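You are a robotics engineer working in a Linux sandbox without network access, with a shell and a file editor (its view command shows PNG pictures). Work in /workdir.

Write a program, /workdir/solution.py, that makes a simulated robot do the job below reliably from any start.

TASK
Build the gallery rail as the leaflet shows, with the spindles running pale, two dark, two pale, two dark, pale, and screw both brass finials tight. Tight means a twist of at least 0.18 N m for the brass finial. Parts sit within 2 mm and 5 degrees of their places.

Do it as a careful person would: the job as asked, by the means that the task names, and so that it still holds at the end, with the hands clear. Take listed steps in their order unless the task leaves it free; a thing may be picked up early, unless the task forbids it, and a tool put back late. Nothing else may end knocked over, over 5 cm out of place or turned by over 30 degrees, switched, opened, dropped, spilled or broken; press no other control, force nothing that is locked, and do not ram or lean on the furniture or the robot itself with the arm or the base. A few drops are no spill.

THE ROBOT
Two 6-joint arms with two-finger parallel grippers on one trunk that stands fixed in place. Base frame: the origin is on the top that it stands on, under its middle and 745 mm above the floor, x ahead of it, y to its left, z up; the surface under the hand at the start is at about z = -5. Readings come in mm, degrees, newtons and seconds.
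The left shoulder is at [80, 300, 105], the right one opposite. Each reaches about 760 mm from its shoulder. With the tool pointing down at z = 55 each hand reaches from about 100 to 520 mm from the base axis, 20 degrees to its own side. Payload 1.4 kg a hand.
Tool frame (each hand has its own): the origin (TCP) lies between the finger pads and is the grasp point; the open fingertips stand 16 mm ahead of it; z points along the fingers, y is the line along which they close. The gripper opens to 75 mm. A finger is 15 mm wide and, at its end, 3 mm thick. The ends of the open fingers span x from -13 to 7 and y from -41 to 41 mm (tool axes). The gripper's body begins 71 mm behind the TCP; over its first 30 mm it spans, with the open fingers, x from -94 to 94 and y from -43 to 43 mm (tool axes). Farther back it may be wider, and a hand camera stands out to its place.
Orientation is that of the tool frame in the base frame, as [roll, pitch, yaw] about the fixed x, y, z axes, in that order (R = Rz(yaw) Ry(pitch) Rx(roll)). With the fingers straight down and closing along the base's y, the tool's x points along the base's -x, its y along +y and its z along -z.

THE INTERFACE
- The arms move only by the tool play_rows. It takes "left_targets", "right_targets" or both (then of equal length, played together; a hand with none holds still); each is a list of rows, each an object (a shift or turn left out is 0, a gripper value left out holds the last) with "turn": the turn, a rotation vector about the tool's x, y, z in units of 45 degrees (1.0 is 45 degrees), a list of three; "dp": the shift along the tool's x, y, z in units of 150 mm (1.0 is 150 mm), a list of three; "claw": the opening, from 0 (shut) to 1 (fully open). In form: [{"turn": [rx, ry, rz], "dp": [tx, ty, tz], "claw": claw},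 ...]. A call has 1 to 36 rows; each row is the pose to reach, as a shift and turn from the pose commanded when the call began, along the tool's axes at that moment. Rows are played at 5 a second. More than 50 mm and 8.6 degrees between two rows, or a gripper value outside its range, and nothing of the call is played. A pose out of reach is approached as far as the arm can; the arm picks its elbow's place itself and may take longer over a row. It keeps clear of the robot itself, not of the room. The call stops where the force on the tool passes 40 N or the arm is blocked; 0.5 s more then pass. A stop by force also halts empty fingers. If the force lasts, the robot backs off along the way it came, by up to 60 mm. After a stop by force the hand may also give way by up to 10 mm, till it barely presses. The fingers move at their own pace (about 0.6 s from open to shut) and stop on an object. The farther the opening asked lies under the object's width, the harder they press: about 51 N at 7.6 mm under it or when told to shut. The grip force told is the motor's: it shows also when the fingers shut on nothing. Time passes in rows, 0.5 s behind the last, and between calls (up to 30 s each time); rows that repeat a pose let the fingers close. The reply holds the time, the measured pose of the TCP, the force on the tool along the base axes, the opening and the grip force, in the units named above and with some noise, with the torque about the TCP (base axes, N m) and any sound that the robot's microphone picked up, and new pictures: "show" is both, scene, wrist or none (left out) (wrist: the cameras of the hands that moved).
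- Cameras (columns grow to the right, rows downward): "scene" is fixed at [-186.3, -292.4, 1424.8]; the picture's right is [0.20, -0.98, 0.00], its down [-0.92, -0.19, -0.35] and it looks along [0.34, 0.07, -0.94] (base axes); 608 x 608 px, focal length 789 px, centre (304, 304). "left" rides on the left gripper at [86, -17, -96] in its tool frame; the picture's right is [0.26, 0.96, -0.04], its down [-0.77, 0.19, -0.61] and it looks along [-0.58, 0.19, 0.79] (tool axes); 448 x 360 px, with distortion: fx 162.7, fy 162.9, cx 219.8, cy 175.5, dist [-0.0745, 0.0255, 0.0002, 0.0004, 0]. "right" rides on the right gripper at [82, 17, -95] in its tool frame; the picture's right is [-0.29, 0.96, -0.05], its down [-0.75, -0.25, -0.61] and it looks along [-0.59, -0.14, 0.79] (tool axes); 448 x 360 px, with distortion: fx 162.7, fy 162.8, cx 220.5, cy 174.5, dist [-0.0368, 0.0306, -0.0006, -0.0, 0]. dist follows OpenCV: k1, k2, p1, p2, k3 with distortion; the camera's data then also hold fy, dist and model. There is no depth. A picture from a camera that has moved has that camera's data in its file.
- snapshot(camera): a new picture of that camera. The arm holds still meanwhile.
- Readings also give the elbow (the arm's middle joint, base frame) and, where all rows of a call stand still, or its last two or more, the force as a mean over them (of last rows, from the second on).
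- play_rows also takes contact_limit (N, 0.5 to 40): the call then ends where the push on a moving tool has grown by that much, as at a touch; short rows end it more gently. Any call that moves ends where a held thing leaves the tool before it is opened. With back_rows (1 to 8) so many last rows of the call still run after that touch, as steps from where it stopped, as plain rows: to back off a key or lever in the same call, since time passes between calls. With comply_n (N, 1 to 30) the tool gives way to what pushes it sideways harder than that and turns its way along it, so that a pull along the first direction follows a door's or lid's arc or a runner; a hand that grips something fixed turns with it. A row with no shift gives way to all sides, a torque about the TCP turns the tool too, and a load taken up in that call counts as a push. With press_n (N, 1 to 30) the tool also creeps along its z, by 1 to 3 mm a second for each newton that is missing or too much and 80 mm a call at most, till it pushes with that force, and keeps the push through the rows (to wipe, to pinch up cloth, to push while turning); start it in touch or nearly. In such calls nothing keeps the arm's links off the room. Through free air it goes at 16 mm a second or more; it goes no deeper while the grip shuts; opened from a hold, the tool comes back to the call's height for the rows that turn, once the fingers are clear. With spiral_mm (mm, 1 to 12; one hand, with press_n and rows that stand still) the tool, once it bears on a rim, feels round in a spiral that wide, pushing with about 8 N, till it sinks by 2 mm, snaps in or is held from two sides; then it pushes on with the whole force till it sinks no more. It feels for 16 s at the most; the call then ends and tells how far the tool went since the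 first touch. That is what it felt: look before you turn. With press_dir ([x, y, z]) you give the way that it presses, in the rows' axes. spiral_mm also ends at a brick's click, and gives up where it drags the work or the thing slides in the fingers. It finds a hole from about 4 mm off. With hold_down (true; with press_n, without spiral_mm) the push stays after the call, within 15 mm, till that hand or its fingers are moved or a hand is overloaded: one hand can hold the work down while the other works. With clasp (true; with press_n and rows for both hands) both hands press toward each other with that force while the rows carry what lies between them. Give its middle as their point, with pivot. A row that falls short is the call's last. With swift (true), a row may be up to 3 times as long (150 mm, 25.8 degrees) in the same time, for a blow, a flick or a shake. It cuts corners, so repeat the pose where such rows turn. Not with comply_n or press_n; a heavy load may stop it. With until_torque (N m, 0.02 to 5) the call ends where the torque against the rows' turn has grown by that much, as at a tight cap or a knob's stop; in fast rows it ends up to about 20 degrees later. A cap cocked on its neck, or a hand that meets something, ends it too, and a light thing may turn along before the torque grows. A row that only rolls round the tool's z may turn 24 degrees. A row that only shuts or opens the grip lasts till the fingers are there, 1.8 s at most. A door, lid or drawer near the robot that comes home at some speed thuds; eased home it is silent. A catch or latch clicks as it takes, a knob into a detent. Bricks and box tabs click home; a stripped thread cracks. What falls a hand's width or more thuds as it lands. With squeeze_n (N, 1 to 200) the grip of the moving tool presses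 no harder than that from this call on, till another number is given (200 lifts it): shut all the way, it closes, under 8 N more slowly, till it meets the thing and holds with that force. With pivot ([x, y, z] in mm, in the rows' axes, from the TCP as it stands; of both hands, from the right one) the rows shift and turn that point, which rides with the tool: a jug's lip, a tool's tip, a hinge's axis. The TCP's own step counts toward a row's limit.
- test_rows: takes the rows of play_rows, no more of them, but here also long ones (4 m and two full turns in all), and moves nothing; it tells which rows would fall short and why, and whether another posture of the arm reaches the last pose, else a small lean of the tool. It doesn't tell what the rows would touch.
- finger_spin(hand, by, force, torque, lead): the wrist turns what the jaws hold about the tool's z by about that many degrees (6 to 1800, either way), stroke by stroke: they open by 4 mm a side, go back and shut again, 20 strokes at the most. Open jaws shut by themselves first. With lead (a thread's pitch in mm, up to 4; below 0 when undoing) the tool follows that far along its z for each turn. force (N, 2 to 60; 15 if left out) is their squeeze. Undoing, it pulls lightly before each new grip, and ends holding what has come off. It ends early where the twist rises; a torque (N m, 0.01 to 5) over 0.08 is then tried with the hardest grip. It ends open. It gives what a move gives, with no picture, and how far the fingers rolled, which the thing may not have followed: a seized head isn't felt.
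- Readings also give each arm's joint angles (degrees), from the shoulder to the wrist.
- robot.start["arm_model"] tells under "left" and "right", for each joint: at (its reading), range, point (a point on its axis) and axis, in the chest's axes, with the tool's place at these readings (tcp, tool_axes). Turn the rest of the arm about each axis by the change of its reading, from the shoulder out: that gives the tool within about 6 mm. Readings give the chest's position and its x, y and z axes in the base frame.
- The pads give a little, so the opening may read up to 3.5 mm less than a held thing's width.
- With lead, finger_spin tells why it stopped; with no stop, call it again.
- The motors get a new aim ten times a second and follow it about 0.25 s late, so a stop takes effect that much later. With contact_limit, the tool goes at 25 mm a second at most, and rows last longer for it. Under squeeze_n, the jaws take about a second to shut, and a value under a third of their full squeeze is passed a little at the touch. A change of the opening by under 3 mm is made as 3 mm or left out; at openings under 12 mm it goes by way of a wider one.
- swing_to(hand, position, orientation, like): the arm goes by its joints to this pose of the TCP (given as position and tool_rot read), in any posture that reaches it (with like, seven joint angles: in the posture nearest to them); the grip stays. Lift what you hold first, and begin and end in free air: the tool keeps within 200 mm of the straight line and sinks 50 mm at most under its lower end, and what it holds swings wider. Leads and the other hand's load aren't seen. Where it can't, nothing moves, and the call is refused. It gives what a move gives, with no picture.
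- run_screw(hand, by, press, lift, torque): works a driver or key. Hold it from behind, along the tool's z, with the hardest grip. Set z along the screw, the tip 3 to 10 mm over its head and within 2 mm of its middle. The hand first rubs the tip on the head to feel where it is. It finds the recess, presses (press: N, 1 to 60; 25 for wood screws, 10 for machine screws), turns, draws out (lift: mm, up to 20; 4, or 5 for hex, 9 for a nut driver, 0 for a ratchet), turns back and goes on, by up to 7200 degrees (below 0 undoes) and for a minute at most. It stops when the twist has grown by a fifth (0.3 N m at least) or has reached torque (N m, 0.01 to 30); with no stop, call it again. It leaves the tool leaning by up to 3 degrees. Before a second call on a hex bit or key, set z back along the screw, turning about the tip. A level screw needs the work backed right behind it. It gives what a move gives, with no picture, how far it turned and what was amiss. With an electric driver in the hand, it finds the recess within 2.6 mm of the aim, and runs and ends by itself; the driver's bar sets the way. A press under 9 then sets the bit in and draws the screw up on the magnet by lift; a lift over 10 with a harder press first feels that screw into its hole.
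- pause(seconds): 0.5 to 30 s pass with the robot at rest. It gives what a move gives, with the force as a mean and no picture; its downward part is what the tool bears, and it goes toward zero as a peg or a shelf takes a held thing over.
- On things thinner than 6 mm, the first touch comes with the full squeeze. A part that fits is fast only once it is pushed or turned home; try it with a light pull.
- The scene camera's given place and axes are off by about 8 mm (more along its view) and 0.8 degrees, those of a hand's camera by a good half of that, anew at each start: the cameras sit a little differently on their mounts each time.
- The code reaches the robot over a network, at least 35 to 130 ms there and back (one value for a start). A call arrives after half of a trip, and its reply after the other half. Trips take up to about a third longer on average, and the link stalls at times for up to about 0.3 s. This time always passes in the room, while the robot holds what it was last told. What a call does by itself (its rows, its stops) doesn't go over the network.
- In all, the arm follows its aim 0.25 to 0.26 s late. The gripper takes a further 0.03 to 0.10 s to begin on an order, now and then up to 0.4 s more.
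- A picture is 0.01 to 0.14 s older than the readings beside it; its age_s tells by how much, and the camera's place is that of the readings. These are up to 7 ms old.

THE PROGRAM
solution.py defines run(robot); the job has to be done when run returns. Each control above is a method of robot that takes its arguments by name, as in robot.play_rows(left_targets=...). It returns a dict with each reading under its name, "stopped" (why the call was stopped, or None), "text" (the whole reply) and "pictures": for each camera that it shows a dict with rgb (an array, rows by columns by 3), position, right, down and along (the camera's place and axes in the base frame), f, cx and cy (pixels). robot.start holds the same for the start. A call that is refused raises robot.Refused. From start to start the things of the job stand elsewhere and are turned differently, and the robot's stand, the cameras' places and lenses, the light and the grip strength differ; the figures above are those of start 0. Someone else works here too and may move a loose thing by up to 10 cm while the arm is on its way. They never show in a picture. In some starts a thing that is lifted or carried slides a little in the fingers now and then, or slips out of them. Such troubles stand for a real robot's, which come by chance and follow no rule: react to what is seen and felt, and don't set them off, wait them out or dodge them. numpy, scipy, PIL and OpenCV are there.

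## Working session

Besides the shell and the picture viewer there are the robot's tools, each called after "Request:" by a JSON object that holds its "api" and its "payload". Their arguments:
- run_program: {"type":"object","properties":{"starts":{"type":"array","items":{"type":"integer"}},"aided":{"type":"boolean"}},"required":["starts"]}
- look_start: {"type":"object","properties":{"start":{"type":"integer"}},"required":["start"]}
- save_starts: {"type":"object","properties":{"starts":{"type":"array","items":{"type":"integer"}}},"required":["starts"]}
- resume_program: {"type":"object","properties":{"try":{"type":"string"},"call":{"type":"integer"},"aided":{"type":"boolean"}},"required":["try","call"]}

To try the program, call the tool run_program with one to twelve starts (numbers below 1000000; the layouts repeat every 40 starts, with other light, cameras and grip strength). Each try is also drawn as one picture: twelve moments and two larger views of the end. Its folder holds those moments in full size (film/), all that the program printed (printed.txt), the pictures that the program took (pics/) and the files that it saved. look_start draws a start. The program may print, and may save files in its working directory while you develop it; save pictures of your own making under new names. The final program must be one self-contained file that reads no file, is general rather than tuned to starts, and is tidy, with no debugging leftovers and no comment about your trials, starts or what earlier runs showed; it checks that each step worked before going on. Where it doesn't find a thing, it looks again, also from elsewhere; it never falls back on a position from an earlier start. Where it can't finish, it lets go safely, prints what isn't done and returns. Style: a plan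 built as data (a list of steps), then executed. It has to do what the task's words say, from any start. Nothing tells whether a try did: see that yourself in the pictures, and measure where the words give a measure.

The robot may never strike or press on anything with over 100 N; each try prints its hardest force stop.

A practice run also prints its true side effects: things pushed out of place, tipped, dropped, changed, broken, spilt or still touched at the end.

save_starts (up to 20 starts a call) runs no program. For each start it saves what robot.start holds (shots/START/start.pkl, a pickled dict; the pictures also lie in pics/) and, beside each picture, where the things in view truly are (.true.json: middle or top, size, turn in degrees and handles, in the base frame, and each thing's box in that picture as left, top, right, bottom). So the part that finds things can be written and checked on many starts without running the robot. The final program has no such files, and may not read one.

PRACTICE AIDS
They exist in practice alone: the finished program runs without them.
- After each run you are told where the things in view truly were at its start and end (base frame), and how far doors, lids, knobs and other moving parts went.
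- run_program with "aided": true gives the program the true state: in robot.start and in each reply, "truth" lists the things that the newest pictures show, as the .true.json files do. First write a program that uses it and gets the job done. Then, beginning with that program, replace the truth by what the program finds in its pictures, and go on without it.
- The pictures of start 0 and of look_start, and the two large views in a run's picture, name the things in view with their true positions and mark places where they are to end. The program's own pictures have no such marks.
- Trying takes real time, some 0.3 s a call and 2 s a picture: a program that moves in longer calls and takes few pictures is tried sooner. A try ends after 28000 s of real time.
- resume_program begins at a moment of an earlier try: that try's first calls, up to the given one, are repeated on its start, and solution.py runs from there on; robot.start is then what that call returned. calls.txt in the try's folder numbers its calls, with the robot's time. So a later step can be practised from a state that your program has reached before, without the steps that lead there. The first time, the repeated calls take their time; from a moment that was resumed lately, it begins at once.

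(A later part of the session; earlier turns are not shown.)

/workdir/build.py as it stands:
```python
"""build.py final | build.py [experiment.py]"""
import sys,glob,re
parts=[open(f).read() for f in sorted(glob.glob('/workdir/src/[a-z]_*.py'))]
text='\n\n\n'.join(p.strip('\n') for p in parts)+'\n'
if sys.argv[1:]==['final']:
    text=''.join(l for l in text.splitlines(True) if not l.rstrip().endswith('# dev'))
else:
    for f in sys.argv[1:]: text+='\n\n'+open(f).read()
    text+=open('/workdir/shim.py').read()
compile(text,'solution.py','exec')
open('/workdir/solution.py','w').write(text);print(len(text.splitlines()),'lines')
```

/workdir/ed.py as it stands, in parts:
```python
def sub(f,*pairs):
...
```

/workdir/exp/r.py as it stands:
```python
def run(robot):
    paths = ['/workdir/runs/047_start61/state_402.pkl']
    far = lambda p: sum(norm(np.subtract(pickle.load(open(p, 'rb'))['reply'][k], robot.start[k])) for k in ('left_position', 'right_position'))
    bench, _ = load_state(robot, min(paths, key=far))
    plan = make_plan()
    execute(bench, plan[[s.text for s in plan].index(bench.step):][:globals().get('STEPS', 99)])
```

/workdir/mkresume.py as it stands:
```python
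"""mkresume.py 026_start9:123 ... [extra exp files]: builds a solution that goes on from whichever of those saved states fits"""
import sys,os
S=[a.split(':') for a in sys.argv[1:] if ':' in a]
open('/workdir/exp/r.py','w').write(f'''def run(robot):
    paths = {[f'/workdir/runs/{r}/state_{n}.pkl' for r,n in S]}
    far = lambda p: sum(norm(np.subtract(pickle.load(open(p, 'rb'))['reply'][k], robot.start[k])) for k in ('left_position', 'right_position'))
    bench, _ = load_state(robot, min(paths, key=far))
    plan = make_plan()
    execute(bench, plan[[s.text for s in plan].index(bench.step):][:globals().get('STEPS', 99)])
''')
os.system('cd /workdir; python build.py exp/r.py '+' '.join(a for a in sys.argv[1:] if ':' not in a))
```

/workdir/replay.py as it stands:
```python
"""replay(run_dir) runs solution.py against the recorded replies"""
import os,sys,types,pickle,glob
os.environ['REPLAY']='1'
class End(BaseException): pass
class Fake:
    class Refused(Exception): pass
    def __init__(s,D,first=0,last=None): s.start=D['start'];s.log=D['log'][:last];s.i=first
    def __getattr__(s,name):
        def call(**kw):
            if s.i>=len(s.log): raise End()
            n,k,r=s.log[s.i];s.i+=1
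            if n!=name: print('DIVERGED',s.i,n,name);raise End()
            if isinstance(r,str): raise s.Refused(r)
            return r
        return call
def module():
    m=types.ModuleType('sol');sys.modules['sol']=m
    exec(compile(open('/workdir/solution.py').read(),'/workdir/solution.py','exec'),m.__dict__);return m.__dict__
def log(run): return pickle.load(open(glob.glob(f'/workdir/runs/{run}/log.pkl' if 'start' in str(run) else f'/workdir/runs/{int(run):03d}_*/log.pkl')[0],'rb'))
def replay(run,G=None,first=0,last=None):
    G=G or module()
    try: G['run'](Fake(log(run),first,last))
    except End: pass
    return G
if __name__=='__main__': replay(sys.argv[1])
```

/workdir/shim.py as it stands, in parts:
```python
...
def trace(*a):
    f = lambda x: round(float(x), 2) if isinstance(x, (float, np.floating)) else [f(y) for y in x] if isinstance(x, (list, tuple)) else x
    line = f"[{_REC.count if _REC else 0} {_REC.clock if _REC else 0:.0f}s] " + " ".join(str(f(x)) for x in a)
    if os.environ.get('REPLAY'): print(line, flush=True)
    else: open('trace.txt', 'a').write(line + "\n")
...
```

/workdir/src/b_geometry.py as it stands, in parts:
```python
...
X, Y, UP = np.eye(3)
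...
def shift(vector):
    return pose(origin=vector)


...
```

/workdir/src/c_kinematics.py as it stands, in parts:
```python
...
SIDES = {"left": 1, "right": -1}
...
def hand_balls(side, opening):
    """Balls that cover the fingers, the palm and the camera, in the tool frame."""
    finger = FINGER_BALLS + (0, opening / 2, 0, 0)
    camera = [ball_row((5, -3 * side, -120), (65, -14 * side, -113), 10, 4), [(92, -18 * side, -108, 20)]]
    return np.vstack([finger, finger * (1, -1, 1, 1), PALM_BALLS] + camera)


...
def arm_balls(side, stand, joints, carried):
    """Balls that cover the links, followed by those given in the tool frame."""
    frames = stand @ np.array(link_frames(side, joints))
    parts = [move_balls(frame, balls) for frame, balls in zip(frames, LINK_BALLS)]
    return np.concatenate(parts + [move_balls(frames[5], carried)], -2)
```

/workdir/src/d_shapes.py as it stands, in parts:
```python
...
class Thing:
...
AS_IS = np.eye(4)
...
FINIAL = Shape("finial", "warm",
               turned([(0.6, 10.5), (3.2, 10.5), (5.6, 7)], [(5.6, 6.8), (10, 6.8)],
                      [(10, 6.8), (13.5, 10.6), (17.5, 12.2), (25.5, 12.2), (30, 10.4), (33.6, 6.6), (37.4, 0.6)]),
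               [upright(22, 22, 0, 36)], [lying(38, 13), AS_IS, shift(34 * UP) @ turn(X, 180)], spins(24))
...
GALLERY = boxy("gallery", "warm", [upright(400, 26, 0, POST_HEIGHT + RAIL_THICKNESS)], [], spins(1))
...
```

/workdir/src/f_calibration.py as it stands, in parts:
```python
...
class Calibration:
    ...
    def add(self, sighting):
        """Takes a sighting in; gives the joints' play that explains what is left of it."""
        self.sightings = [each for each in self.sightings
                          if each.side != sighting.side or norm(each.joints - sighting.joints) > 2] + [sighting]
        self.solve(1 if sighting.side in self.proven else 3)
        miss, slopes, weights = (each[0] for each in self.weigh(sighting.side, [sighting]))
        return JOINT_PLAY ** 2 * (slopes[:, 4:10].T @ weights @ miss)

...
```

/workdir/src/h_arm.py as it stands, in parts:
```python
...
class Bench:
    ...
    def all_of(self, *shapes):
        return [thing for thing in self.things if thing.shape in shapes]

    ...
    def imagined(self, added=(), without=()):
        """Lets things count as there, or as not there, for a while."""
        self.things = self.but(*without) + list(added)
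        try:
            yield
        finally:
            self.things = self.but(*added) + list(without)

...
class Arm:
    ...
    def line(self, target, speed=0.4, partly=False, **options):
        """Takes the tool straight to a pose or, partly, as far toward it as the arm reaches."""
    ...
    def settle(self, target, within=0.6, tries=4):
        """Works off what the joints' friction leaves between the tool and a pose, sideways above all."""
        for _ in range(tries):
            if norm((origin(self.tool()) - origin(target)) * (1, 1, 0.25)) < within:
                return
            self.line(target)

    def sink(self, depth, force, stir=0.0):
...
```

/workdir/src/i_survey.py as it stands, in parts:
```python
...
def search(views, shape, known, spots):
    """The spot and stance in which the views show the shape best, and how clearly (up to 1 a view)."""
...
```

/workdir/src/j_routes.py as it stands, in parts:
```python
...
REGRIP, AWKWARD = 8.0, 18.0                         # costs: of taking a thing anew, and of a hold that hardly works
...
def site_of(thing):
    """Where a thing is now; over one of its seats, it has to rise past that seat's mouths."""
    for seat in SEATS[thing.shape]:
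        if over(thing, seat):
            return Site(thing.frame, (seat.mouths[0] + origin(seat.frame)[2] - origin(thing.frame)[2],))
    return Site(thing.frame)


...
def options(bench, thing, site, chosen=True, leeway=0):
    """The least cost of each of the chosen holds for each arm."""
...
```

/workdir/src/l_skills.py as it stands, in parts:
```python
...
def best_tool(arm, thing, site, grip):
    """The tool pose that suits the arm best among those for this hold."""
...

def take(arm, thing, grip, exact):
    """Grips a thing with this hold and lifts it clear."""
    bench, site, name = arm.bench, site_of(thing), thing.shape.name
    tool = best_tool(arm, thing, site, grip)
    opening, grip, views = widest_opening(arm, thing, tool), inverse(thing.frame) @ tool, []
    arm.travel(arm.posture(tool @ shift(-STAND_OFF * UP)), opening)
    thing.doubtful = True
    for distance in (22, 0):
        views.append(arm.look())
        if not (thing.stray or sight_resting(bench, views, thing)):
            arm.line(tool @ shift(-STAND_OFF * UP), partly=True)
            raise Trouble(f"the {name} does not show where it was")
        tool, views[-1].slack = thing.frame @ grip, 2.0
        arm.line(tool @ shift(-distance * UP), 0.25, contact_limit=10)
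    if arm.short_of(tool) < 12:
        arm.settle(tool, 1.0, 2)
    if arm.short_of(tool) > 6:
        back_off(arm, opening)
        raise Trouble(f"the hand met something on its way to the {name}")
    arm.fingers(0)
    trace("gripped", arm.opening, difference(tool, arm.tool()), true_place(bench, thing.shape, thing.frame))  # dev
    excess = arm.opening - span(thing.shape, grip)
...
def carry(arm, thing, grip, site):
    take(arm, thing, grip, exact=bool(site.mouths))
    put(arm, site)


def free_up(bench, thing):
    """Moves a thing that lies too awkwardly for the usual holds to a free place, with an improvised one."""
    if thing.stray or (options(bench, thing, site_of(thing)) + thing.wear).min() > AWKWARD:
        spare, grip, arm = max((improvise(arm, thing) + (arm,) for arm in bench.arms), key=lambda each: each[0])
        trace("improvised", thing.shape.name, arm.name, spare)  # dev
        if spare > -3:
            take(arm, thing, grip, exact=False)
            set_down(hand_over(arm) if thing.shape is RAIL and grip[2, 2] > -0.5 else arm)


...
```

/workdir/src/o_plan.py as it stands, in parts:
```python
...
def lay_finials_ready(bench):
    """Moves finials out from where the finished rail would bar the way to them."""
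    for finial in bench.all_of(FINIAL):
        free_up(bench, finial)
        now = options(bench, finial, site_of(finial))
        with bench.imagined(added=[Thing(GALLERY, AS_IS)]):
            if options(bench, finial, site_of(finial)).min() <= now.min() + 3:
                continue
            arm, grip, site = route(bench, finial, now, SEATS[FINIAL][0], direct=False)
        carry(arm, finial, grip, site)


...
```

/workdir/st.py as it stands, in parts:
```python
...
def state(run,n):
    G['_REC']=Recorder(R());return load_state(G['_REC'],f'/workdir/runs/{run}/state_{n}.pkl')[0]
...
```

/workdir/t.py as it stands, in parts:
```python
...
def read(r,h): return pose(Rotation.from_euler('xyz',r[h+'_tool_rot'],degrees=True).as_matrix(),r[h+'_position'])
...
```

```bash
cd /workdir && cat src/k_sight.py; sed -n 1,140p src/i_survey.py
```

```text
# ----------------------------------------------------------------------------- keeping an eye on things

HELD_SHARE, HOVER, HOME = 0.45, 5.0, 3.2


def sight_resting(bench, views, thing):
    """Refines where a thing rests; tells whether it is there at all."""
    broadside = norm(np.cross(unit(views[-1].eye - thing.middle()), thing.frame[:3, 2])) ** 2
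    priors = {RAIL: looseness((0.5, 0.3, 1.5), (0.5, 4, 1.5)),
              FINIAL: looseness((0.5, 0.5, 0.2 + 6 * broadside ** 2), (1.5 + 2.5 * broadside, 4, 1))}
    prior = priors.get(thing.shape, looseness((0.5, 0.5, 6), (3.5, 3.5, 1)))
    level = flat([*thing.middle()[:2], TABLE, heading(thing.frame)])
    stance = inverse(level) @ thing.frame
    found = best_fit(views, thing.shape, level, prior, bench.but(thing), stance, starts=10)
    trace("sight", thing.shape.name, found.matched, found.share, difference(level, found.frame))  # dev
    if found.share > thing.least_share():
        thing.frame = found.frame @ stance
    return found.share > thing.least_share()


def height(shape, frame, seat):
    """How far the higher end of a thing at this pose is above a seat."""
    tips = HANDLING[shape].tips
    return (place(frame, tips) - place(seat, tips))[:, 2].max()


def sight_seated(bench, views, thing, seat):
    """Tells whether a thing shows in a seat or, clearly better, stuck above it; notes which."""
    shape, covers = thing.shape, bench.but(thing, *bench.all_of(ROD))
    turns = (1.5, 1.5, 0.3) if shape is RAIL else 1
    found = replace(fit(views, shape, seat, looseness(0.4, 0.8), covers, (3, 2, 2)), frame=seat)
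    stuck = best_fit(views, shape, shift(UP) @ seat, looseness(turns, (0.7, 0.7, 7)), covers, starts=10)
    trace("seated?", shape.name, found.matched, found.share, stuck.share, height(shape, stuck.frame, seat), height(shape, thing.frame, seat), true_place(bench, shape, seat))  # dev
    margin = 0.12 if height(shape, thing.frame, seat) < HOME else 0.04
    if shape is not FINIAL and height(shape, stuck.frame, seat) > HOME and stuck.share > found.share + margin:
        found = stuck
    if shows := found.share > 0.75 * thing.least_share():
        thing.frame = found.frame
    return shows


def steadied(bench, view, near):
    """The view, set right across its line of sight by the rod and the post near a point."""
    spot, spread = shift(near), 0.5 if view.anchored else 2.0
    frame, prior = spot, looseness(0.02, spread) + steadfast(near - view.eye)
    for thing in bench.all_of(POST) + bench.all_of(ROD):
        if norm((origin(thing.frame) - near)[:2]) < 30 and not thing.doubtful:
            covers = bench.but(thing, *bench.all_of(ROD, BOARD)) + bench.loads() + [Thing(BOARD, shift(-2 * UP))]
            found = fit([view], thing.shape, frame, prior, covers, stance=inverse(spot) @ thing.frame)
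            trace("steadied", view.arm.name, view.anchored, thing.shape.name, found.matched, found.share, origin(found.frame) - near)  # dev
            if found.matched > 7 and found.share > 0.6:
                frame, prior, spread = found.frame, prior + found.information, 0.5
    view.frame, view.slack = spot @ inverse(frame) @ view.frame, spread * view.focal / norm(near - view.eye)
    return view


def pictures_of_work(arm):
    """A picture from the hand, and one from the other hand if that is watching."""
    views = [steadied(arm.bench, arm.look(), origin(arm.load_frame() if arm.held else arm.tool()))]
    if arm.other.watched is None:
        views[0].slack = 0.01
    else:
        views.append(steadied(arm.bench, arm.other.look(), arm.other.watched))
    return views


def slid(tool, other):
    """That part of the step between two tool poses which the shut fingers leave a thing free to make."""
    return nudged(AS_IS, difference(tool, other) * (0, 1, 0, 1, 0, 1))


def sight_held(arm, afresh=False):
    """Refines how the held thing sits in the fingers, and looks further if it may have slid in them."""
    views, shape = pictures_of_work(arm), arm.held.shape
    tool, covers = arm.tool(views[0].joints), arm.bench.but(*arm.bench.all_of(ROD))
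    if shape is FINIAL and views[0].eye[2] < origin(tool)[2] + 15:
        views = views[-1:]          # brass does not stand out against the room
    unseen = steadfast(place(arm.grip, [shape.middle])[0] - origin(inverse(tool) @ views[0].frame)) * (len(views) == 1)
    turns = np.array({FINIAL: (0.3, 0.5, 0.3), RAIL: (0.15, 1, 2)}.get(shape, (0.8, 1, 2)))
    found = fit(views, shape, tool, looseness(turns, 1.5) + unseen, covers, stance=arm.first_grip)
    if found.in_sight > 10 and (afresh or found.share < 0.7):
        turns += {FINIAL: 0, RAIL: (0, 3, 0)}.get(shape, (1.2, 3, 0.5))
        slipped = looseness(turns, (10 if shape is RAIL and len(views) > 1 else 5, 1.5, 5))
        other = best_fit(views, shape, tool, slipped + unseen / 40, covers, arm.first_grip)
        trace("   afresh", found.matched, found.share, "->", other.matched, other.share, difference(tool, other.frame))  # dev
        least, lead = 0.62 if arm.other.watched is None else HELD_SHARE, -0.04 if afresh and len(views) > 1 else 0.15
        if other.share > max(least, found.share + lead) and (lead < 0 or other.matched > (1 + lead) * found.matched):
            slip = slid(tool, other.frame)
            arm.first_grip, found = slip @ arm.first_grip, replace(other, frame=other.frame @ inverse(slip))
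    if found.share > HELD_SHARE:
        arm.grip = inverse(tool) @ found.frame @ arm.first_grip
    trace("in hand", [int(view.anchored > 0) for view in views], found.matched, found.share, difference(tool, found.frame), true_place(arm.bench, shape, arm.load_frame()))  # dev
    return found.share > HELD_SHARE or found.in_sight <= 10


def watch(arm, seat, mouth):
    """Has the other hand watch the held thing go to its seat, from a side that tells most and is new."""
    bench, watcher, shape = arm.bench, arm.other, arm.held.shape
    hovering, tool = shift((mouth + HOVER) * UP) @ seat, seat @ inverse(arm.grip)
    stations = np.array([hovering @ inverse(arm.grip), tool, tool @ shift(-STAND_OFF * UP)])
    bodies = arm_balls(arm.side, arm.stand(), arm.true(arm.posture(stations)), arm.balls())
    room, choices = watcher.room(FULL_OPENING, alone=False), []
    room.robot = np.vstack([room.robot, bodies[bodies[..., 3] > 8]])
    balls = np.vstack([bodies[0], move_balls(bench.base(), TRUNK_BALLS)])
    own_eye, last_eye = origin(stations[0] @ arm.field.frame), origin(watcher.tool() @ watcher.field.frame)
    for tip, distances in itertools.product(place(hovering, HANDLING[shape].tips), ((150, 240), (240, 420))):
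        postures, tools, eyes = viewpoints(watcher, room, tip - mouth / 4 * UP, distances, 40, 8000)
        probes = place(hovering, shape.inside)
        below = np.linspace(tip, tip - (mouth + 2) * 0.7 * UP, 10)
        probes = np.vstack([probes[np.argsort(norm(probes - tip))[:30]], below])
        merit = share_in_sight(watcher, tools, probes, bench.but(*bench.all_of(ROD)), balls) ** 2 / norm(eyes - tip)
        merit *= 0.1 + np.minimum(board_in_sight(watcher, tools, balls), 0.4)
        merit *= norm(np.cross(unit(eyes - tip), X if shape is RAIL else unit(own_eye - tip))) ** 2
        steepness = unit(eyes - tip)[:, 2]      # half from above, the rail shows its hole and has the table behind it
        merit *= 1 / (1 + ((steepness - 0.65) / 0.12) ** 4) if shape is RAIL else 1.5 - steepness
        if watcher.watched is not None:
            merit *= np.minimum(angle_between(eyes - tip, last_eye - tip), 40)
        choices += [(value, posture, tip) for value, posture in zip(merit, postures) if value > 0]
    for _, posture, tip in sorted(choices, key=lambda choice: -choice[0])[:40:13]:
        with suppress(Trouble):
            watcher.travel(posture, FULL_OPENING, alone=False)
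            watcher.watched = tip
            trace("watch", len(choices), origin(watcher.tool() @ watcher.field.frame) - tip, own_eye - tip)  # dev
            return


def paleness(bench, views, spindles):
    """How much brighter than the middle of them each spindle shows, as a logarithm; NaN if it is out of sight."""
    totals, counts = np.zeros((2, len(spindles)))
    for view in views:
        levels = np.full(len(spindles), np.nan)
        for number, spindle in enumerate(spindles):
            points = place(spindle.frame, np.arange(28, 74, 3)[:, None] * UP)
            points = points[~view.hidden(points, bench.but(spindle))]
            if len(points) >= 4:
                levels[number] = np.log(max(np.median(view.look_up(view.image[..., 0], view.project(points))), 1))
        shown = np.isfinite(levels)
        if shown.sum() > len(spindles) / 2:
            totals[shown] += levels[shown] - (levels[shown].min() + levels[shown].max()) / 2
            counts += shown
    return np.where(counts > 0, totals / np.maximum(counts, 1), np.nan)


def tell_colours(bench, views=()):
    """Labels half of the spindles as pale and half as dark; gives the pictures that it went by."""
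    spindles, views = bench.all_of(SPINDLE), list(views)
    for _ in range(5):
        levels = paleness(bench, views, spindles)
        dark, pale = np.split(np.sort(levels), 2)
        trace("paleness", levels)  # dev
        if len(views) >= 2 and np.isfinite(levels).all() and pale[0] - dark[-1] > 0.2:
            for spindle, level in zip(spindles, levels):
                spindle.label = "pale" if level >= pale[0] else "dark"
            return views
        views.append(close_view(bench, spindles, views))
    raise Trouble("the pale and the dark spindles cannot be told apart")

# ----------------------------------------------------------------------------- finding things

LOOKOUT = np.array([0.0, -20, 100, 84, 90, 0])
SWINGS, WIDER_SWINGS = (0, 55, -55), (80, 28, -28, -80)
WORK_AREA = np.array([[-120.0, -900], [850, 900]])
RESTING = looseness((0.5, 0.5, 10), (10, 10, 2))


def lookout(swing):
    return LOOKOUT + swing * np.eye(6)[0]


def sweep(bench, swings=SWINGS):
    """Pictures all round each arm, from close above its own foot; the arms end parked."""
    views = []
    for arm in bench.arms:
        for swing in swings:
            arm.travel(lookout(swing), FULL_OPENING)
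            views.append(arm.look())
        arm.park()
    return views


def overview(bench):
    """The scene camera's picture, set right by the board."""
    picture = bench.robot.snapshot(camera="scene")["pictures"]["scene"]
    view = View(picture, bench.base() @ camera_pose(picture))
    bench.blank_robot(view)
    if bench.board_found:
        slopes = difference(AS_IS, view.frame @ inverse(nudged(view.frame, np.eye(6) * 0.01))).T / 0.01
        doubt = slopes @ np.linalg.inv(looseness(0.8, 9)) @ slopes.T
        view.frame = inverse(align(view, doubt, bench.but(*bench.all_of(BOARD))).frame) @ view.frame
    seen(view)  # dev
    bench.scene = view
    return view


def on_table(bench, spots):
    """Those of the spots that lie around the board or within the table's edges, as the scene camera shows them."""
    table = ndimage.grey_opening(bench.scene.colour_map("any", bench.things) <= 0, 9)
    shown = bench.scene.look_up(ndimage.grey_closing(table, 75), bench.scene.project(spots[:, :3]))
    return spots[shown | (BOARD.bounds.distance(spots[:, :3]) < 170)]


def strewn(bench, count):
    """Random spots (x, y, z, heading) at the table's height before the robot."""
    spots = RANDOM.uniform([*WORK_AREA[0], 0, -180], [*WORK_AREA[1], 0, 180], (count, 4))
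    spots[:, :2], spots[:, 2] = place(bench.base(), spots[:, :3])[:, :2], TABLE
    return spots


def scattered(centre, reach, count):
    return RANDOM.uniform([-reach, -reach, 0, -180], [reach, reach, 0, 180], (count, 4)) + (*centre[:2], TABLE, 0)


def search(views, shape, known, spots):
    """The spot and stance in which the views show the shape best, and how clearly (up to 1 a view)."""
    images = [view.colour_map(shape.colour, known) for view in views]
    spread = np.array([1, 1, 0, 0]) * np.median(shape.size) / 4 + [2, 2, 0, 1200 / shape.size.max()]
    found = []
    for stance in shape.stances:
        def score(spots):
            return sum(view.presence(image, shape, flat(spots) @ stance) for view, image in zip(views, images))

        def promise(spots):
            cores = place(flat(spots) @ stance, shape.middle + (shape.inside[:8] - shape.middle) / 2)
            return sum(view.look_up(image, view.project(cores)).mean(-1) for view, image in zip(views, images))

        spot, clarity = climb(score, best_of(promise, spots, len(spots) // 25 + 100), spread)
        found.append((clarity, spot, stance))
    return sorted(found, key=lambda each: -each[0])


def find_board(bench, views):
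    """Makes the board the frame of everything; its row of holes is on the robot's side."""
    images = [view.colour_map("warm") for view in views]
    level = BOARD_THICKNESS + TABLE_HEIGHT

    def presence(spots):
        return np.array([view.presence(image, BOARD, bench.base() @ flat(spots)) for view, image in zip(views, images)])

    spot, clarity = climb(lambda spots: presence(spots).sum(0),
                          RANDOM.uniform([100, -500, level, -180], [600, 500, level, 0], (6000, 4)), [20, 20, 0, 6])
    trace("board", spot, clarity)  # dev
    if clarity < 0.6:
        return
    order = np.argsort(-presence([spot])[:, 0])
    bench.calibration.expect_board(spot)
    bench.things = [Thing(BOARD, AS_IS), Thing(CLAMPS, AS_IS)] + [Thing(ROD, shift(rod)) for rod in RODS]
    for view in (views[index] for index in order):
        if view.arm:
            view.arm.trim = np.zeros(6)
            view.arm.sight_board(view)
    bench.board_found = bool(bench.calibration.sightings)


def viewpoints(arm, room, target, distances, lean=22, count=2500):
    """Free postures in which the hand's camera faces a point; with the tool's poses and the camera's places."""
    leans = RANDOM.normal(size=(count, 3)) * (lean, lean, 0)
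    tools = pose(rotation(leans)) @ turn(UP, RANDOM.uniform(-180, 180, count)) @ TOOL_DOWN
    rays = unit(RANDOM.uniform([-0.55, -0.7, 1], [0.55, -0.2, 1], (count, 3))) * RANDOM.uniform(*distances, (count, 1))
    tools = shift(target - origin(tools @ arm.field.frame @ shift(rays))) @ tools
    postures, eyes = arm.posture(tools), origin(tools @ arm.field.frame)
    good = in_range(postures, 4) & (angle_between(eyes - target, UP) < 35 + lean)
    good &= np.cumsum(good) <= 600
    if good.any():
        good[good] = room.clearance(arm.true(postures[good])) > 1.5 * TRAVEL_GAP
    return postures[good], tools[good], eyes[good]


def share_in_sight(arm, tools, points, things, balls):
    """How many of the points the hand's camera shows at each tool pose, past its fingers, the things and the balls."""
    eyes = origin(tools @ arm.field.frame)[:, None]
    shown = ~arm.field.hidden(place(inverse(tools), points), [])
    for part in (part for thing in things for part in thing.boxes()):
        shown &= part.entry(eyes, points - eyes, margin=1) > 0.98
    centres = balls[:, :3] - eyes
    along = unit(points - eyes) @ np.swapaxes(centres, 1, 2)
    nearest = np.clip(along, 0, 0.96 * norm(points - eyes)[..., None])
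    passes = norm(centres)[:, None] ** 2 + nearest * (nearest - 2 * along) > (balls[:, 3] + 4) ** 2
    return (shown & passes.all(-1)).mean(-1)


def board_in_sight(arm, tools, balls):
    return share_in_sight(arm, tools, BOARD_TOP.inside[::3], arm.bench.but(*arm.bench.all_of(BOARD)), balls)


def board_views(bench, arm, count=6):
    """Pictures of the board, rather from above, in postures that differ as much as they can."""
    views, room = [], arm.room(FULL_OPENING)
    for _ in range(count):
        choices = [viewpoints(arm, room, 0.7 * point + 20 * Y, (210, 340), count=1500) for point in (*RODS, 0 * X)]
        postures, tools, eyes = map(np.concatenate, zip(*choices))
        if not len(postures):
            break
        earlier = np.array([each.joints for each in bench.calibration.sightings if each.side == arm.side] + [LOOKOUT])
        novelty = cdist(postures * (1, 1, 1, 1, 1.5, 0.7), earlier * (1, 1, 1, 1, 1.5, 0.7)).min(1)
        novelty *= np.minimum(board_in_sight(arm, tools, room.robot), 0.5) / 0.5 * unit(eyes * (0, 1, 1) - 30 * Y)[:, 2]
        arm.travel(postures[(novelty - effort(arm.joints, postures) / 40).argmax()])
```

```bash
cd /workdir && cat cl.py; sed -n 80,125p runs/049_start122/calls.txt | cut -c1-260
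```

```text
"""cl.py run first last: readings per call"""
import sys,pickle,numpy as np,replay
np.set_printoptions(suppress=True,precision=1,linewidth=200)
D=replay.log(sys.argv[1]);n=0
for name,k,r in D['log']:
    if isinstance(r,str): continue
    n+=1
    if int(sys.argv[2])<=n<=int(sys.argv[3]) and name=='play_rows':
        s='left' if 'left_targets' in k else 'right';rows=k[s+'_targets']
        print(n,s[0],len(rows),np.array(rows[-1]['dp'])*150,r[s+'_position'],r[s+'_contact_force'],r[s+'_gripper_width'],np.round(r[s+'_joint angles']).astype(int),(r['stopped'] or '')[:40])
80 222.2 s play_rows
81 225.4 s play_rows
82 225.5 s snapshot
83 229.3 s play_rows
84 229.4 s snapshot
85 230.9 s play_rows
86 230.9 s snapshot
87 237.0 s play_rows
88 237.1 s snapshot
89 244.8 s play_rows
90 244.8 s snapshot
91 246.8 s play_rows
92 246.9 s snapshot
93 248.7 s play_rows
94 249.5 s play_rows
95 250.2 s play_rows
96 251.2 s play_rows
97 252.3 s play_rows
98 253.7 s play_rows
99 255.2 s play_rows
100 255.2 s snapshot
101 260.7 s play_rows
102 260.7 s snapshot
103 262.2 s play_rows
104 262.3 s snapshot
105 266.3 s play_rows
106 266.4 s snapshot
107 274.7 s play_rows
108 274.8 s snapshot
109 276.8 s play_rows
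110 276.9 s snapshot
111 278.7 s play_rows
112 279.4 s play_rows
113 280.2 s play_rows
114 281.4 s play_rows
115 282.5 s play_rows
116 283.9 s play_rows
117 285.9 s play_rows
118 286.0 s snapshot
119 291.9 s play_rows
120 291.9 s snapshot
121 294.4 s play_rows
122 294.4 s snapshot
123 300.9 s play_rows
124 301.7 s play_rows
125 301.7 s snapshot
```

```bash
cd /workdir && cp -r src src_050 && cat st.py && cat > t48.py <<'E'
from st import *
import glob,re
seen_=set()
for f in sorted(glob.glob('runs/0[345]*/trace.txt'),reverse=True):
    run=f.split('/')[1];lay=int(run.split('start')[1])%40
    T=open(f).read();m=re.search(r'\[(\d+) \d+s\] STATE tell the pale',T)
    if not m or (lay in seen_ and lay not in (1,2)): continue
    try: bench=state(run,int(m[1]))
    except Exception as e: print(run,'x',type(e));continue
    if isinstance(bench,tuple): bench=bench[0]
    seen_.add(lay);out=[]
    for fin in bench.all_of(FINIAL):
        now=options(bench,fin,site_of(fin))
        with bench.imagined(added=[Thing(GALLERY,AS_IS)]):
            later=options(bench,fin,site_of(fin))
        out.append(f'{now.min():.1f}/{later.min():.1f}')
    print(lay,run,*out,flush=True)
E
python t48.py 2>&1 | sort -n
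```

```text
"""from st import *; b=state('028_start3',78)"""
from dev import *
import replay,types,sys,time
G=replay.module();globals().update({k:v for k,v in G.items() if k!='__name__'})
class Stop(Exception): pass
class R:
    start=None
    class Refused(Exception): pass
    def __getattr__(s,n):
        def f(**k): raise Stop(n)
        return f
def state(run,n):
    G['_REC']=Recorder(R());return load_state(G['_REC'],f'/workdir/runs/{run}/state_{n}.pkl')[0]
def views_at(b,run,first,last,D=None):
    """Views of the snapshots among those calls, as the present program would make them."""
    D=D or replay.log(run);out=[];n=0;keep=b.robot
    for name,k,r in D['log']:
        if isinstance(r,str): continue
        n+=1
        if name=='snapshot' and first<=n<=last:
            b.robot=types.SimpleNamespace(snapshot=lambda **k:r);G['_REC'].count=n;G['_REC'].truth=r.get('truth') or G['_REC'].truth
            if k['camera']=='scene': out.append(overview(b))
            else:
                a=b.arms[k['camera']=='right'];a.trim=np.zeros(6);out.append(a.look())
        elif name!='snapshot': b.reply=r
        if n>=last: break
    b.robot=keep
    return out
0 042_start40 1.4/1.4 2.1/2.1
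1 033_start1 inf/inf 1.3/1.3
1 034_start1 1.3/1.3 inf/inf
1 042_start41 1.3/1.3 inf/inf
1 050_start121 inf/inf 1.3/1.3
2 034_start2 10.4/10.5 inf/inf
2 036_start2 11.8/11.8 inf/inf
2 050_start122 12.1/12.1 inf/inf
3 036_start3 1.4/1.4 1.1/1.1
4 042_start44 4.7/4.7 1.5/1.5
5 042_start45 inf/inf 1.3/1.3
6 044_start46 1.7/1.7 5.2/5.2
7 046_start47 1.6/1.6 2.1/2.1
8 036_start8 4.5/4.5 1.9/1.9
9 047_start49 4.7/4.7 1.3/1.3
10 043_start50 1.5/1.5 7.4/7.4
11 036_start11 2.6/2.6 7.1/7.1
12 043_start52 1.2/1.2 1.4/1.4
13 044_start53 2.0/2.4 7.2/7.2
14 047_start54 4.9/4.9 4.5/5.1
15 043_start55 1.6/1.6 1.5/1.5
16 047_start56 14.0/16.9 1.8/2.4
17 047_start57 1.1/1.1 1.1/1.1
18 043_start58 1.8/1.8 2.8/2.8
19 044_start59 1.5/1.5 1.9/1.9
20 047_start60 1.5/1.5 1.5/1.5
21 047_start61 2.0/2.0 14.4/14.4
22 044_start62 6.2/6.2 1.7/1.7
23 044_start63 1.6/1.6 3.1/3.1
24 044_start64 4.9/5.3 1.5/1.6
25 045_start65 1.8/2.1 1.3/1.3
26 045_start66 1.8/1.8 6.8/6.8
27 045_start67 1.4/1.9 2.1/2.1
28 045_start68 2.5/2.8 1.3/1.3
29 036_start29 1.4/1.6 9.7/9.7
30 046_start70 1.7/1.8 1.6/1.6
31 042_start71 16.5/16.5 1.3/1.3
32 033_start32 8.8/9.2 2.2/5.2
33 045_start73 1.7/1.8 1.2/1.2
34 046_start74 1.3/1.7 1.3/1.3
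35 046_start75 1.3/1.3 1.4/1.4
36 046_start76 1.8/1.8 1.4/1.4
37 042_start77 1.2/1.8 1.7/1.7
38 034_start38 10.3/10.3 1.4/1.4
39 046_start79 1.5/1.5 1.6/1.6
```

```bash
cd /workdir && ./tr 050_start121 60 260 "improvised|TROUBLE|route|gripped|REPLY|hunted|found finial" 250 | head -40; for r in 033_start1 034_start1 042_start41; do echo == $r; ./tr $r 55 220 "improvised|TROUBLE|route fin|hunted|found finial" 150 | head -20; done; ls runs/050_start121 | head -30
```

```text
60 found finial [215.52 -393.73 11.7] 0.0 T[1.7 -7.3 -0.8]90
64 found finial [171.77 -473.13 11.8] 0.0 T[2.9 -5.3 -0.9]90
73 improvised finial right 1.01
79 REPLY right hand out of reach, approached as far as the arm can: row 2 (row 2: the arm would meet the robot's body; short by 7.0 mm and 0.0 degrees)
81 STATE TROUBLE the hand met something on its way to the finial 316
90 found finial [214.36 -392.14 11.8] 0.0 T[3. -5.9 -0.9]90
90 hunted finial [-1.58 -0.87 -1.4] T[3. -5.9 -0.9]90
90 improvised finial right 1.87
98 gripped 26.3 [0.38 0.05 -0.4 0.1 0.4 0.0] T[2.3 -7.2 -1.1]90
107 route post 2.72 left 2 direct
113 REPLY left hand out of reach, approached as far as the arm can: row 3 (row 3: the arm would meet the robot's body; short by 4.0 mm and 0.0 degrees)
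114 REPLY left hand out of reach, approached as far as the arm can: row 1 (row 1: the arm would meet the robot's body; short by 8.0 mm and 1.0 degrees)
115 REPLY left hand out of reach, approached as far as the arm can: row 1 (row 1: the arm would meet the robot's body; short by 6.0 mm and 1.0 degrees)
117 STATE TROUBLE the hand met something on its way to the post 337
125 hunted post [-0.44 1.38 -0.8] T[0.2 -4.8 -1.4]0
125 route post 2.06 right 2 direct
132 gripped 23.3 [-0.16 -0.16 -0.0 0.3 -0.2 -1.0] T[2. -9.2 0.2]0
167 route post 22.66 left 3 [-546.44 110.7 -28.]
173 REPLY left hand out of reach, approached as far as the arm can: row 2 (row 2: the arm would meet the robot's body; short by 7.0 mm and 0.0 degrees)
174 REPLY left hand out of reach, approached as far as the arm can: row 1 (row 1: the arm would meet the robot's body; short by 6.0 mm and 1.0 degrees)
175 REPLY left hand out of reach, approached as far as the arm can: row 1 (row 1: the arm would meet the robot's body; short by 6.0 mm and 1.0 degrees)
176 gripped 23.3 [-0.2 0.58 -0.06 1.5 0.4 -5.5] T[-0.9 -4.5 0.3]0
184 route post 11.9 left 18 direct
191 gripped 23.3 [0.08 0.13 -0.0 -0.5 -0.3 -0.1] T[6. 4.9 -2.4]0
== 033_start1
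65 found finial [216.14 -391.94 11.7] 0.0 T[3.5 -7.6 -0.8]90
69 found finial [171.18 -475.42 11.8] 0.0 T[0.6 -5.2 -0.8]90
== 034_start1
59 found finial [171.91 -473.98 10.4] 0.0 T[2.1 -5.6 0.5]90
63 found finial [215.86 -392.17 10.3] 0.0 T[3.3 -7.4 0.6]90
71 improvised finial right 3.43
76 STATE TROUBLE the hand met something on its way to the finial
84 found finial [217.69 -393.41 10.3] 0.0 T[2.4 -9.4 0.6]90
84 hunted finial [0.59 2.09 0.9] T[2.4 -9.4 0.6]90
84 improvised finial right 2.14
108 STATE TROUBLE the hand met something on its way to the post
116 hunted post [0.39 -3.72 1.4] T[-2.6 -1.8 -0.5]0
== 042_start41
58 found finial [172.46 -473.26 10.0] 0.0 T[2.9 -6. 1.]90
62 found finial [214.67 -391.28 9.9] 0.0 T[3.9 -6. 1.1]90
71 improvised finial right 1.65
79 STATE TROUBLE the hand met something on its way to the finial 317
87 found finial [216.01 -391.99 10.5] 0.0 T[3.5 -7.5 0.4]90
87 hunted finial [0.36 0.95 -0.3] T[3.5 -7.5 0.4]90
87 improvised finial right 2.78
110 STATE TROUBLE the hand met something on its way to the post 340
118 hunted post [1.62 -2.22 0.2] T[-2.1 -2.1 -0.1]0
170 STATE TROUBLE the hand met something on its way to the post 353
178 hunted post [1.65 -2.45 1.3] T[-2. -1.5 -0.5]0
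calls.txt
film
film.png
log.pkl
pics
printed.txt
solution.py
state_107.pkl
state_117.pkl
state_167.pkl
state_270.pkl
state_321.pkl
state_344.pkl
state_372.pkl
state_398.pkl
state_419.pkl
state_42.pkl
state_447.pkl
state_470.pkl
state_522.pkl
state_542.pkl
state_546.pkl
state_582.pkl
state_618.pkl
state_642.pkl
state_68.pkl
state_698.pkl
state_73.pkl
state_81.pkl
state_889.pkl
```

Request:
{"api": "look_start", "payload": {"start": 1}}

```text
clock: 0.0
left_position: [397.2, 296.8, 109.3]
left_tool_rot: [-179.8, -1.3, -180.0]
left_contact_force: [-0.4, 0.1, -0.2]
left_torque: [0.01, 0.03, 0.02]
left_gripper_width: 74.9
left_grasp_force: 0.1
left_joint angles: [0.4, 25.7, 0.0, 76.7, 78.9, 89.7, 0.4]
left_elbow: [194.9, 299.0, 343.0]
right_position: [386.7, -221.3, 117.5]
right_tool_rot: [-179.6, -2.4, 179.9]
right_contact_force: [0.8, -0.2, -0.7]
right_torque: [-0.01, -0.02, -0.03]
right_gripper_width: 74.9
right_grasp_force: 0.0
right_joint angles: [11.9, 26.4, 0.0, 74.0, 82.0, 89.9, 12.0]
right_elbow: [195.0, -271.9, 341.0]
chest position: [0.1, 0.1, 105.1]
chest axes: [[1.0, 0.0, 0.0], [0.0, 1.0, 0.0], [0.0, 0.0, 1.0]]
pictures: runs/051_start1/pics/000_scene.png, runs/051_start1/pics/000_right.png, runs/051_start1/pics/000_left.png
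```

View /workdir/runs/051_start1/pics/000_scene.png

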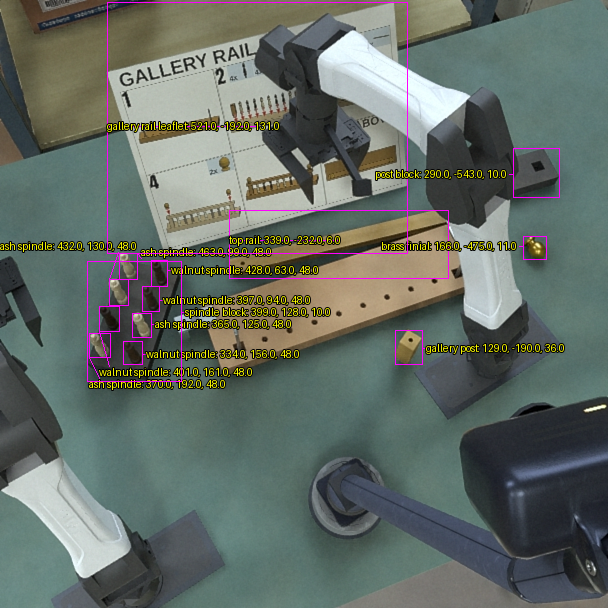

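```bash
cd /workdir && cat > t49.py <<'E'
from st import *
import glob,re
rows=[]
for f in sorted(glob.glob('runs/0[345]*/trace.txt')):
    run=f.split('/')[1]
    try: D=replay.log(run)
    except Exception: continue
    L=[x for x in D['log'] if not isinstance(x[2],str)];best=None
    for c,(name,k,r) in enumerate(L,1):
        if name!='play_rows' or 'out of reach' in r['text']: continue
        s='left' if 'left_targets' in k else 'right';side=SIDES[s];o='left' if s=='right' else 'right'
        q=np.delete(r[s+'_joint angles'],2);hb=hand_balls(side,r[s+'_gripper_width'])
        B=arm_balls(side,AS_IS,q,hb);O=arm_balls(-side,AS_IS,np.delete(r[o+'_joint angles'],2),hand_balls(-side,r[o+'_gripper_width']));H=B[-len(hb):]
        def gap(A,C):
            d=cdist(A[:,:3],C[:,:3])-A[:,3:]-C[:,3];i,j=np.unravel_index(d.argmin(),d.shape);return (round(d.min()),int(i),int(j))
        g=min(gap(H,B[:9])+('own',),gap(H,O[:5])+('other',))
        if g[0]<38 and (best is None or g<best[0]): best=(g,c,s,np.round(r[s+'_position']),np.round(q))
    if best: print(run,*best,flush=True)
E
timeout 550 python t49.py 2>&1 | tail -50
```

```text
031_start21 (23, 71, 2, 'other') 7 left [ 145. -227.   32.] [ 77.  46.  64.  45.  67. -42.]
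032_start21 (20, 71, 2, 'other') 9 left [ 146. -227.   30.] [ 77.  46.  65.  44.  68. -41.]
033_start1 (25, 79, 2, 'own') 390 right [ 204. -299.   69.] [ 16. -41. 144.  62. 115.  56.]
033_start17 (17, 96, 2, 'other') 462 right [236. 367. 140.] [ 80.  56.  44.  12. 114.  11.]
033_start32 (19, 96, 2, 'own') 389 right [ 236. -358.  106.] [-46. -36. 138.  60.  47. -60.]
033_start5 (15, 51, 2, 'other') 78 left [ 147. -268.   80.] [ 80.  30. 100. -14.  84.  -4.]
034_start0 (17, 76, 2, 'own') 457 right [ 225. -387.  158.] [-87. -30. 145.  78.  34.  75.]
034_start1 (15, 79, 2, 'own') 519 right [ 206. -301.   76.] [ 30. -46. 147.  64. 130.  69.]
034_start16 (36, 84, 2, 'other') 426 left [ 265. -243.   78.] [ 80.  58.  40.  63. 115. -98.]
034_start20 (28, 96, 2, 'own') 133 left [256. 428.  48.] [-29. -32. 150.  25.  99.  11.]
034_start21 (37, 33, 2, 'other') 486 left [ 145. -215.   41.] [ 80.  34.  85.  26.  79. -43.]
034_start38 (30, 96, 2, 'own') 155 right [ 286. -299.   67.] [ -1. -18. 133.  46.  90.   6.]
036_start29 (26, 96, 3, 'own') 625 right [ 193. -307.   26.] [  2.   8. 129.  67.  99.  18.]
036_start5 (15, 51, 2, 'other') 99 left [ 148. -268.   80.] [ 81.  30. 101. -15.  89.  -2.]
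042_start40 (26, 76, 2, 'own') 431 right [ 229. -386.  164.] [-82. -36. 141.  77.  41.  87.]
042_start41 (12, 76, 2, 'own') 90 right [ 201. -407.   40.] [-70. -23. 148.  60.  69. 113.]
042_start45 (15, 51, 2, 'other') 97 left [ 149. -272.   79.] [ 80.  31.  99. -13.  84.  -5.]
042_start71 (20, 96, 2, 'own') 486 right [ 216. -440.   59.] [-40. -20. 136.  46.  95.  10.]
042_start77 (35, 96, 2, 'own') 477 right [ 281. -394.   70.] [-25. -16. 131.  44.  83. -16.]
043_start52 (36, 76, 2, 'own') 463 right [ 240. -401.  164.] [-82. -30. 144.  69.  32.  85.]
043_start55 (30, 96, 2, 'own') 98 left [209. 149.  62.] [ 45. -16. 132.  51.  82. -28.]
044_start59 (26, 96, 2, 'own') 432 left [260. 232.  63.] [ 22. -24. 138.  44.  99.  17.]
044_start62 (35, 96, 2, 'own') 257 right [ 288. -242.   82.] [ 14. -18. 129.  47.  89.  -6.]
044_start64 (25, 79, 2, 'own') 495 right [ 174. -310.   35.] [-38. -12. 143.  69.  82.  66.]
045_start67 (25, 96, 2, 'own') 303 right [ 246. -349.   74.] [-14. -20. 132.  55.  95.  12.]
046_start74 (31, 87, 2, 'own') 428 right [ 198. -339.   41.] [ 28. -12. 146.  62. 114. -58.]
046_start75 (29, 96, 2, 'own') 391 left [128. 111.  44.] [ 52. -34. 151.  37.  57. -47.]
046_start76 (27, 85, 2, 'own') 395 left [174. 399.  19.] [-56. -25. 148.  59.  91. 101.]
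047_start54 (28, 87, 2, 'own') 436 left [171. 279.  17.] [  9. -15. 144.  59.  99.  41.]
047_start56 (37, 84, 2, 'other') 415 left [ 267. -246.   74.] [  80.   57.   42.   60.  114. -101.]
047_start57 (21, 96, 3, 'own') 129 left [230. 376.  44.] [-19.  -4. 128.  58.  93.  -9.]
047_start60 (8, 27, 2, 'own') 168 left [146. 304.  75.] [-50.  -0. 137.  81.  74.  25.]
047_start61 (19, 71, 2, 'other') 608 left [ 144. -227.   25.] [ 77.  46.  66.  42.  68. -40.]
050_start121 (18, 96, 2, 'own') 504 right [ 198. -296.   78.] [  2. -32. 137.  66.  80. -39.]
```

```bash
cd /workdir && cat ed.py && PYTHONPATH=/workdir python - <<'E'
from ed import sub
sub('l','''def take(arm, thing, grip, exact):
    """Grips a thing with this hold and lifts it clear."""
    bench, site, name = arm.bench, site_of(thing), thing.shape.name
    tool = best_tool(arm, thing, site, grip)
''','''def take(arm, thing, tool, exact):
    """Grips a thing with the tool at this pose and lifts it clear."""
    bench, site, name = arm.bench, site_of(thing), thing.shape.name
''',
'''arm.line(tool @ shift(-distance * UP), 0.25, contact_limit=10)''','''arm.line(tool @ shift(-distance * UP), 0.25, partly=True, contact_limit=10)''',
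'''    take(arm, thing, grip, exact=bool(site.mouths))''','''    take(arm, thing, best_tool(arm, thing, site_of(thing), grip), exact=bool(site.mouths))''',
'''take(arm, thing, grip, exact=False)''','''take(arm, thing, thing.frame @ grip, exact=False)''')
sub('h','''            self.line(target)
''','''            self.line(target, partly=True)
''')
sub('o','''"""Moves finials out from where the finished rail would bar the way to them."""''','''"""Moves finials out from where they are hard to get at, or will be once the rail stands."""''',
'''.min() <= now.min() + 3:''','''.min() < min(now.min() + 3, REGRIP):''')
E
cat exp/one.py; python mkresume.py 050_start122:83 exp/one.py; ls runs/050_start122/state*
```

```text
def sub(f,*pairs):
    import glob
    f=f if '.' in f else glob.glob(f'/workdir/src/{f}_*.py')[0]
    s=open(f).read()
    for a,b in zip(pairs[::2],pairs[1::2]):
        if isinstance(a,tuple):
            i=s.index(a[0]);j=s.index(a[1],i+1) if a[1] else len(s);s=s[:i]+b+s[j:];continue
        assert s.count(a)==1,(f,a,s.count(a)); s=s.replace(a,b)
    open(f,'w').write(s)
STEPS = 1
2718 lines
runs/050_start122/state_42.pkl
runs/050_start122/state_68.pkl
runs/050_start122/state_72.pkl
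runs/050_start122/state_75.pkl
runs/050_start122/state_83.pkl
```

Request:
{"api": "resume_program", "payload": {"try": "050_start122", "call": 83, "aided": true}}

```text
start 122: the program ran to its end; ended at 266 s after 33 calls; force stops 0; side effects: none; picture: runs/052_start122/film.png
truly, at the start (base frame, mm): ash spindle middle [148.0, -4.0, 42.0], turned 6.0 degrees; walnut spindle middle [211.0, -25.0, 42.0], turned -51.0 degrees; walnut spindle middle [249.0, -3.0, 42.0], turned -93.0 degrees; ash spindle middle [135.0, -70.0, 42.0], turned -101.0 degrees; ash spindle middle [186.0, 18.0, 42.0], turned -17.0 degrees; walnut spindle middle [110.0, -27.0, 42.0], turned -21.0 degrees; walnut spindle middle [173.0, -47.0, 42.0], turned 15.0 degrees; ash spindle middle [224.0, 40.0, 42.0], turned -121.0 degrees; gallery post middle [361.0, -380.0, 30.0], turned -122.0 degrees; gallery post middle [413.0, -548.0, 30.0], turned 166.0 degrees; top rail middle [458.0, -97.0, 0.0], turned -42.0 degrees; brass finial middle [696.0, -602.0, 5.0], turned 174.0 degrees; brass finial middle [494.0, -411.0, 5.0], turned -43.0 degrees; post block middle [676.0, -402.0, 4.0], turned -107.0 degrees; gallery rail leaflet middle [580.0, -19.0, 124.0], turned -46.0 degrees; spindle block middle [179.0, -15.0, 4.0], turned -60.0 degrees
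truly, at the end (base frame, mm): ash spindle middle [148.0, -4.0, 42.0], turned 6.0 degrees; walnut spindle middle [211.0, -25.0, 42.0], turned -51.0 degrees; walnut spindle middle [249.0, -3.0, 42.0], turned -93.0 degrees; ash spindle middle [135.0, -70.0, 42.0], turned -101.0 degrees; ash spindle middle [186.0, 18.0, 42.0], turned -17.0 degrees; walnut spindle middle [110.0, -27.0, 42.0], turned -21.0 degrees; walnut spindle middle [173.0, -47.0, 42.0], turned 15.0 degrees; ash spindle middle [224.0, 40.0, 42.0], turned -121.0 degrees; gallery post middle [361.0, -380.0, 30.0], turned -122.0 degrees; gallery post middle [413.0, -548.0, 30.0], turned 166.0 degrees; top rail middle [458.0, -97.0, 0.0], turned -42.0 degrees; brass finial middle [302.0, -515.0, 4.0], turned -21.0 degrees; brass finial middle [386.0, 258.0, 4.0], turned 80.0 degrees; post block middle [676.0, -402.0, 4.0], turned -107.0 degrees
The gallery rail is built and both finials are tight.
```

```bash
cd /workdir && ./tr 052_start122 0 300 "." 200; python cl.py 052_start122 0 14; python build.py
```

```text
83 route finial 34.15 right 131 [-359.83 345.4 -15.]
85 sight finial 27 0.63 [0.03 0.1 2.4 0.2 -3.4 -0.4]
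87 sight finial 57 0.64 [0.07 -0.3 0.7 1.2 0.9 -1.1]
91 gripped 36.5 [0.09 0.11 -0.0 -2.1 -0.8 -1.0] T[-2.6 10.1 2.]90
99 sight finial 32 0.73 [-0.04 -0.0 0.5 -7.2 -3.6 0.6]
99 improvised finial right 0.41
101 sight finial 44 0.94 [0.01 -0.0 1.2 0.2 1.8 0.0]
103 sight finial 88 0.88 [0.02 -0.0 -0.0 0.9 -0.9 0.1]
107 gripped 24.8 [-0.25 0.52 0.2 2.0 2.2 -2.7] T[-1.8 20.1 -0.9]90
116 sight finial 45 0.98 [-0.14 0. -1.2 0.1 -0.1 0.0]
116 STATE lay the finials within reach 263
116 real 177 cpu 13 MB 263
1 r 17 [  56.  -202.8  -21.6] [449.7, -426.0, 49.9] [1.8, -1.7, 1.6] 48.1 [-27   9   0 123   8  59 -35] 
3 r 3 [-1.1  2.2 29.9] [468.5, -416.7, 32.3] [-1.5, 0.3, 0.2] 48.1 [-24  14   0 121   4  59 -36] 
5 r 3 [-1.2 -1.1 24.3] [485.4, -411.9, 19.9] [-5.0, -1.0, 1.9] 48.1 [-23  18   0 120   1  59 -35] 
6 r 1 [-0.4 -0.5  1.7] [485.5, -411.6, 19.7] [-2.9, -0.6, 1.7] 48.1 [-23  18   0 120   1  60 -35] 
7 r 1 [-0.4 -0.6  1.6] [485.8, -411.7, 19.1] [-8.6, 0.0, 4.0] 48.1 [-23  18   0 119   1  60 -35] 
8 r 3 [0. 0. 0.] [489.1, -412.3, 19.8] [-2.8, -0.3, 4.4] 36.5 [-23  18   0 119   1  60 -35] 
9 r 3 [-22.9  -2.2 -18.8] [487.0, -410.2, 37.9] [0.4, -0.1, -1.3] 36.5 [-23  16   0 116   7  60 -35] 
10 r 36 [-126.3  761.9  -58.4] [230.7, 313.6, 115.3] [0.7, 5.1, 1.0] 36.5 [ 77  54   0  41  36 103  17] 
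11 r 4 [  23.2 -159.2   61.9] [378.1, 257.3, 43.5] [1.8, 6.7, 0.0] 36.5 [62 56  0 52 23 98  4] 
12 r 1 [13.1  0.1 11.8] [378.6, 256.8, 27.4] [0.0, -0.8, -0.3] 36.5 [62 56  0 55 19 97  4] 
13 r 4 [5.8 0.2 4.7] [379.9, 258.1, 24.4] [0.4, 0.4, -0.3] 36.5 [62 56  0 56 18 97  4] 
14 r 3 [0. 0. 0.] [379.9, 258.0, 24.4] [-0.3, 0.3, 0.4] 49.7 [62 56  0 56 18 97  4] 
2707 lines
```

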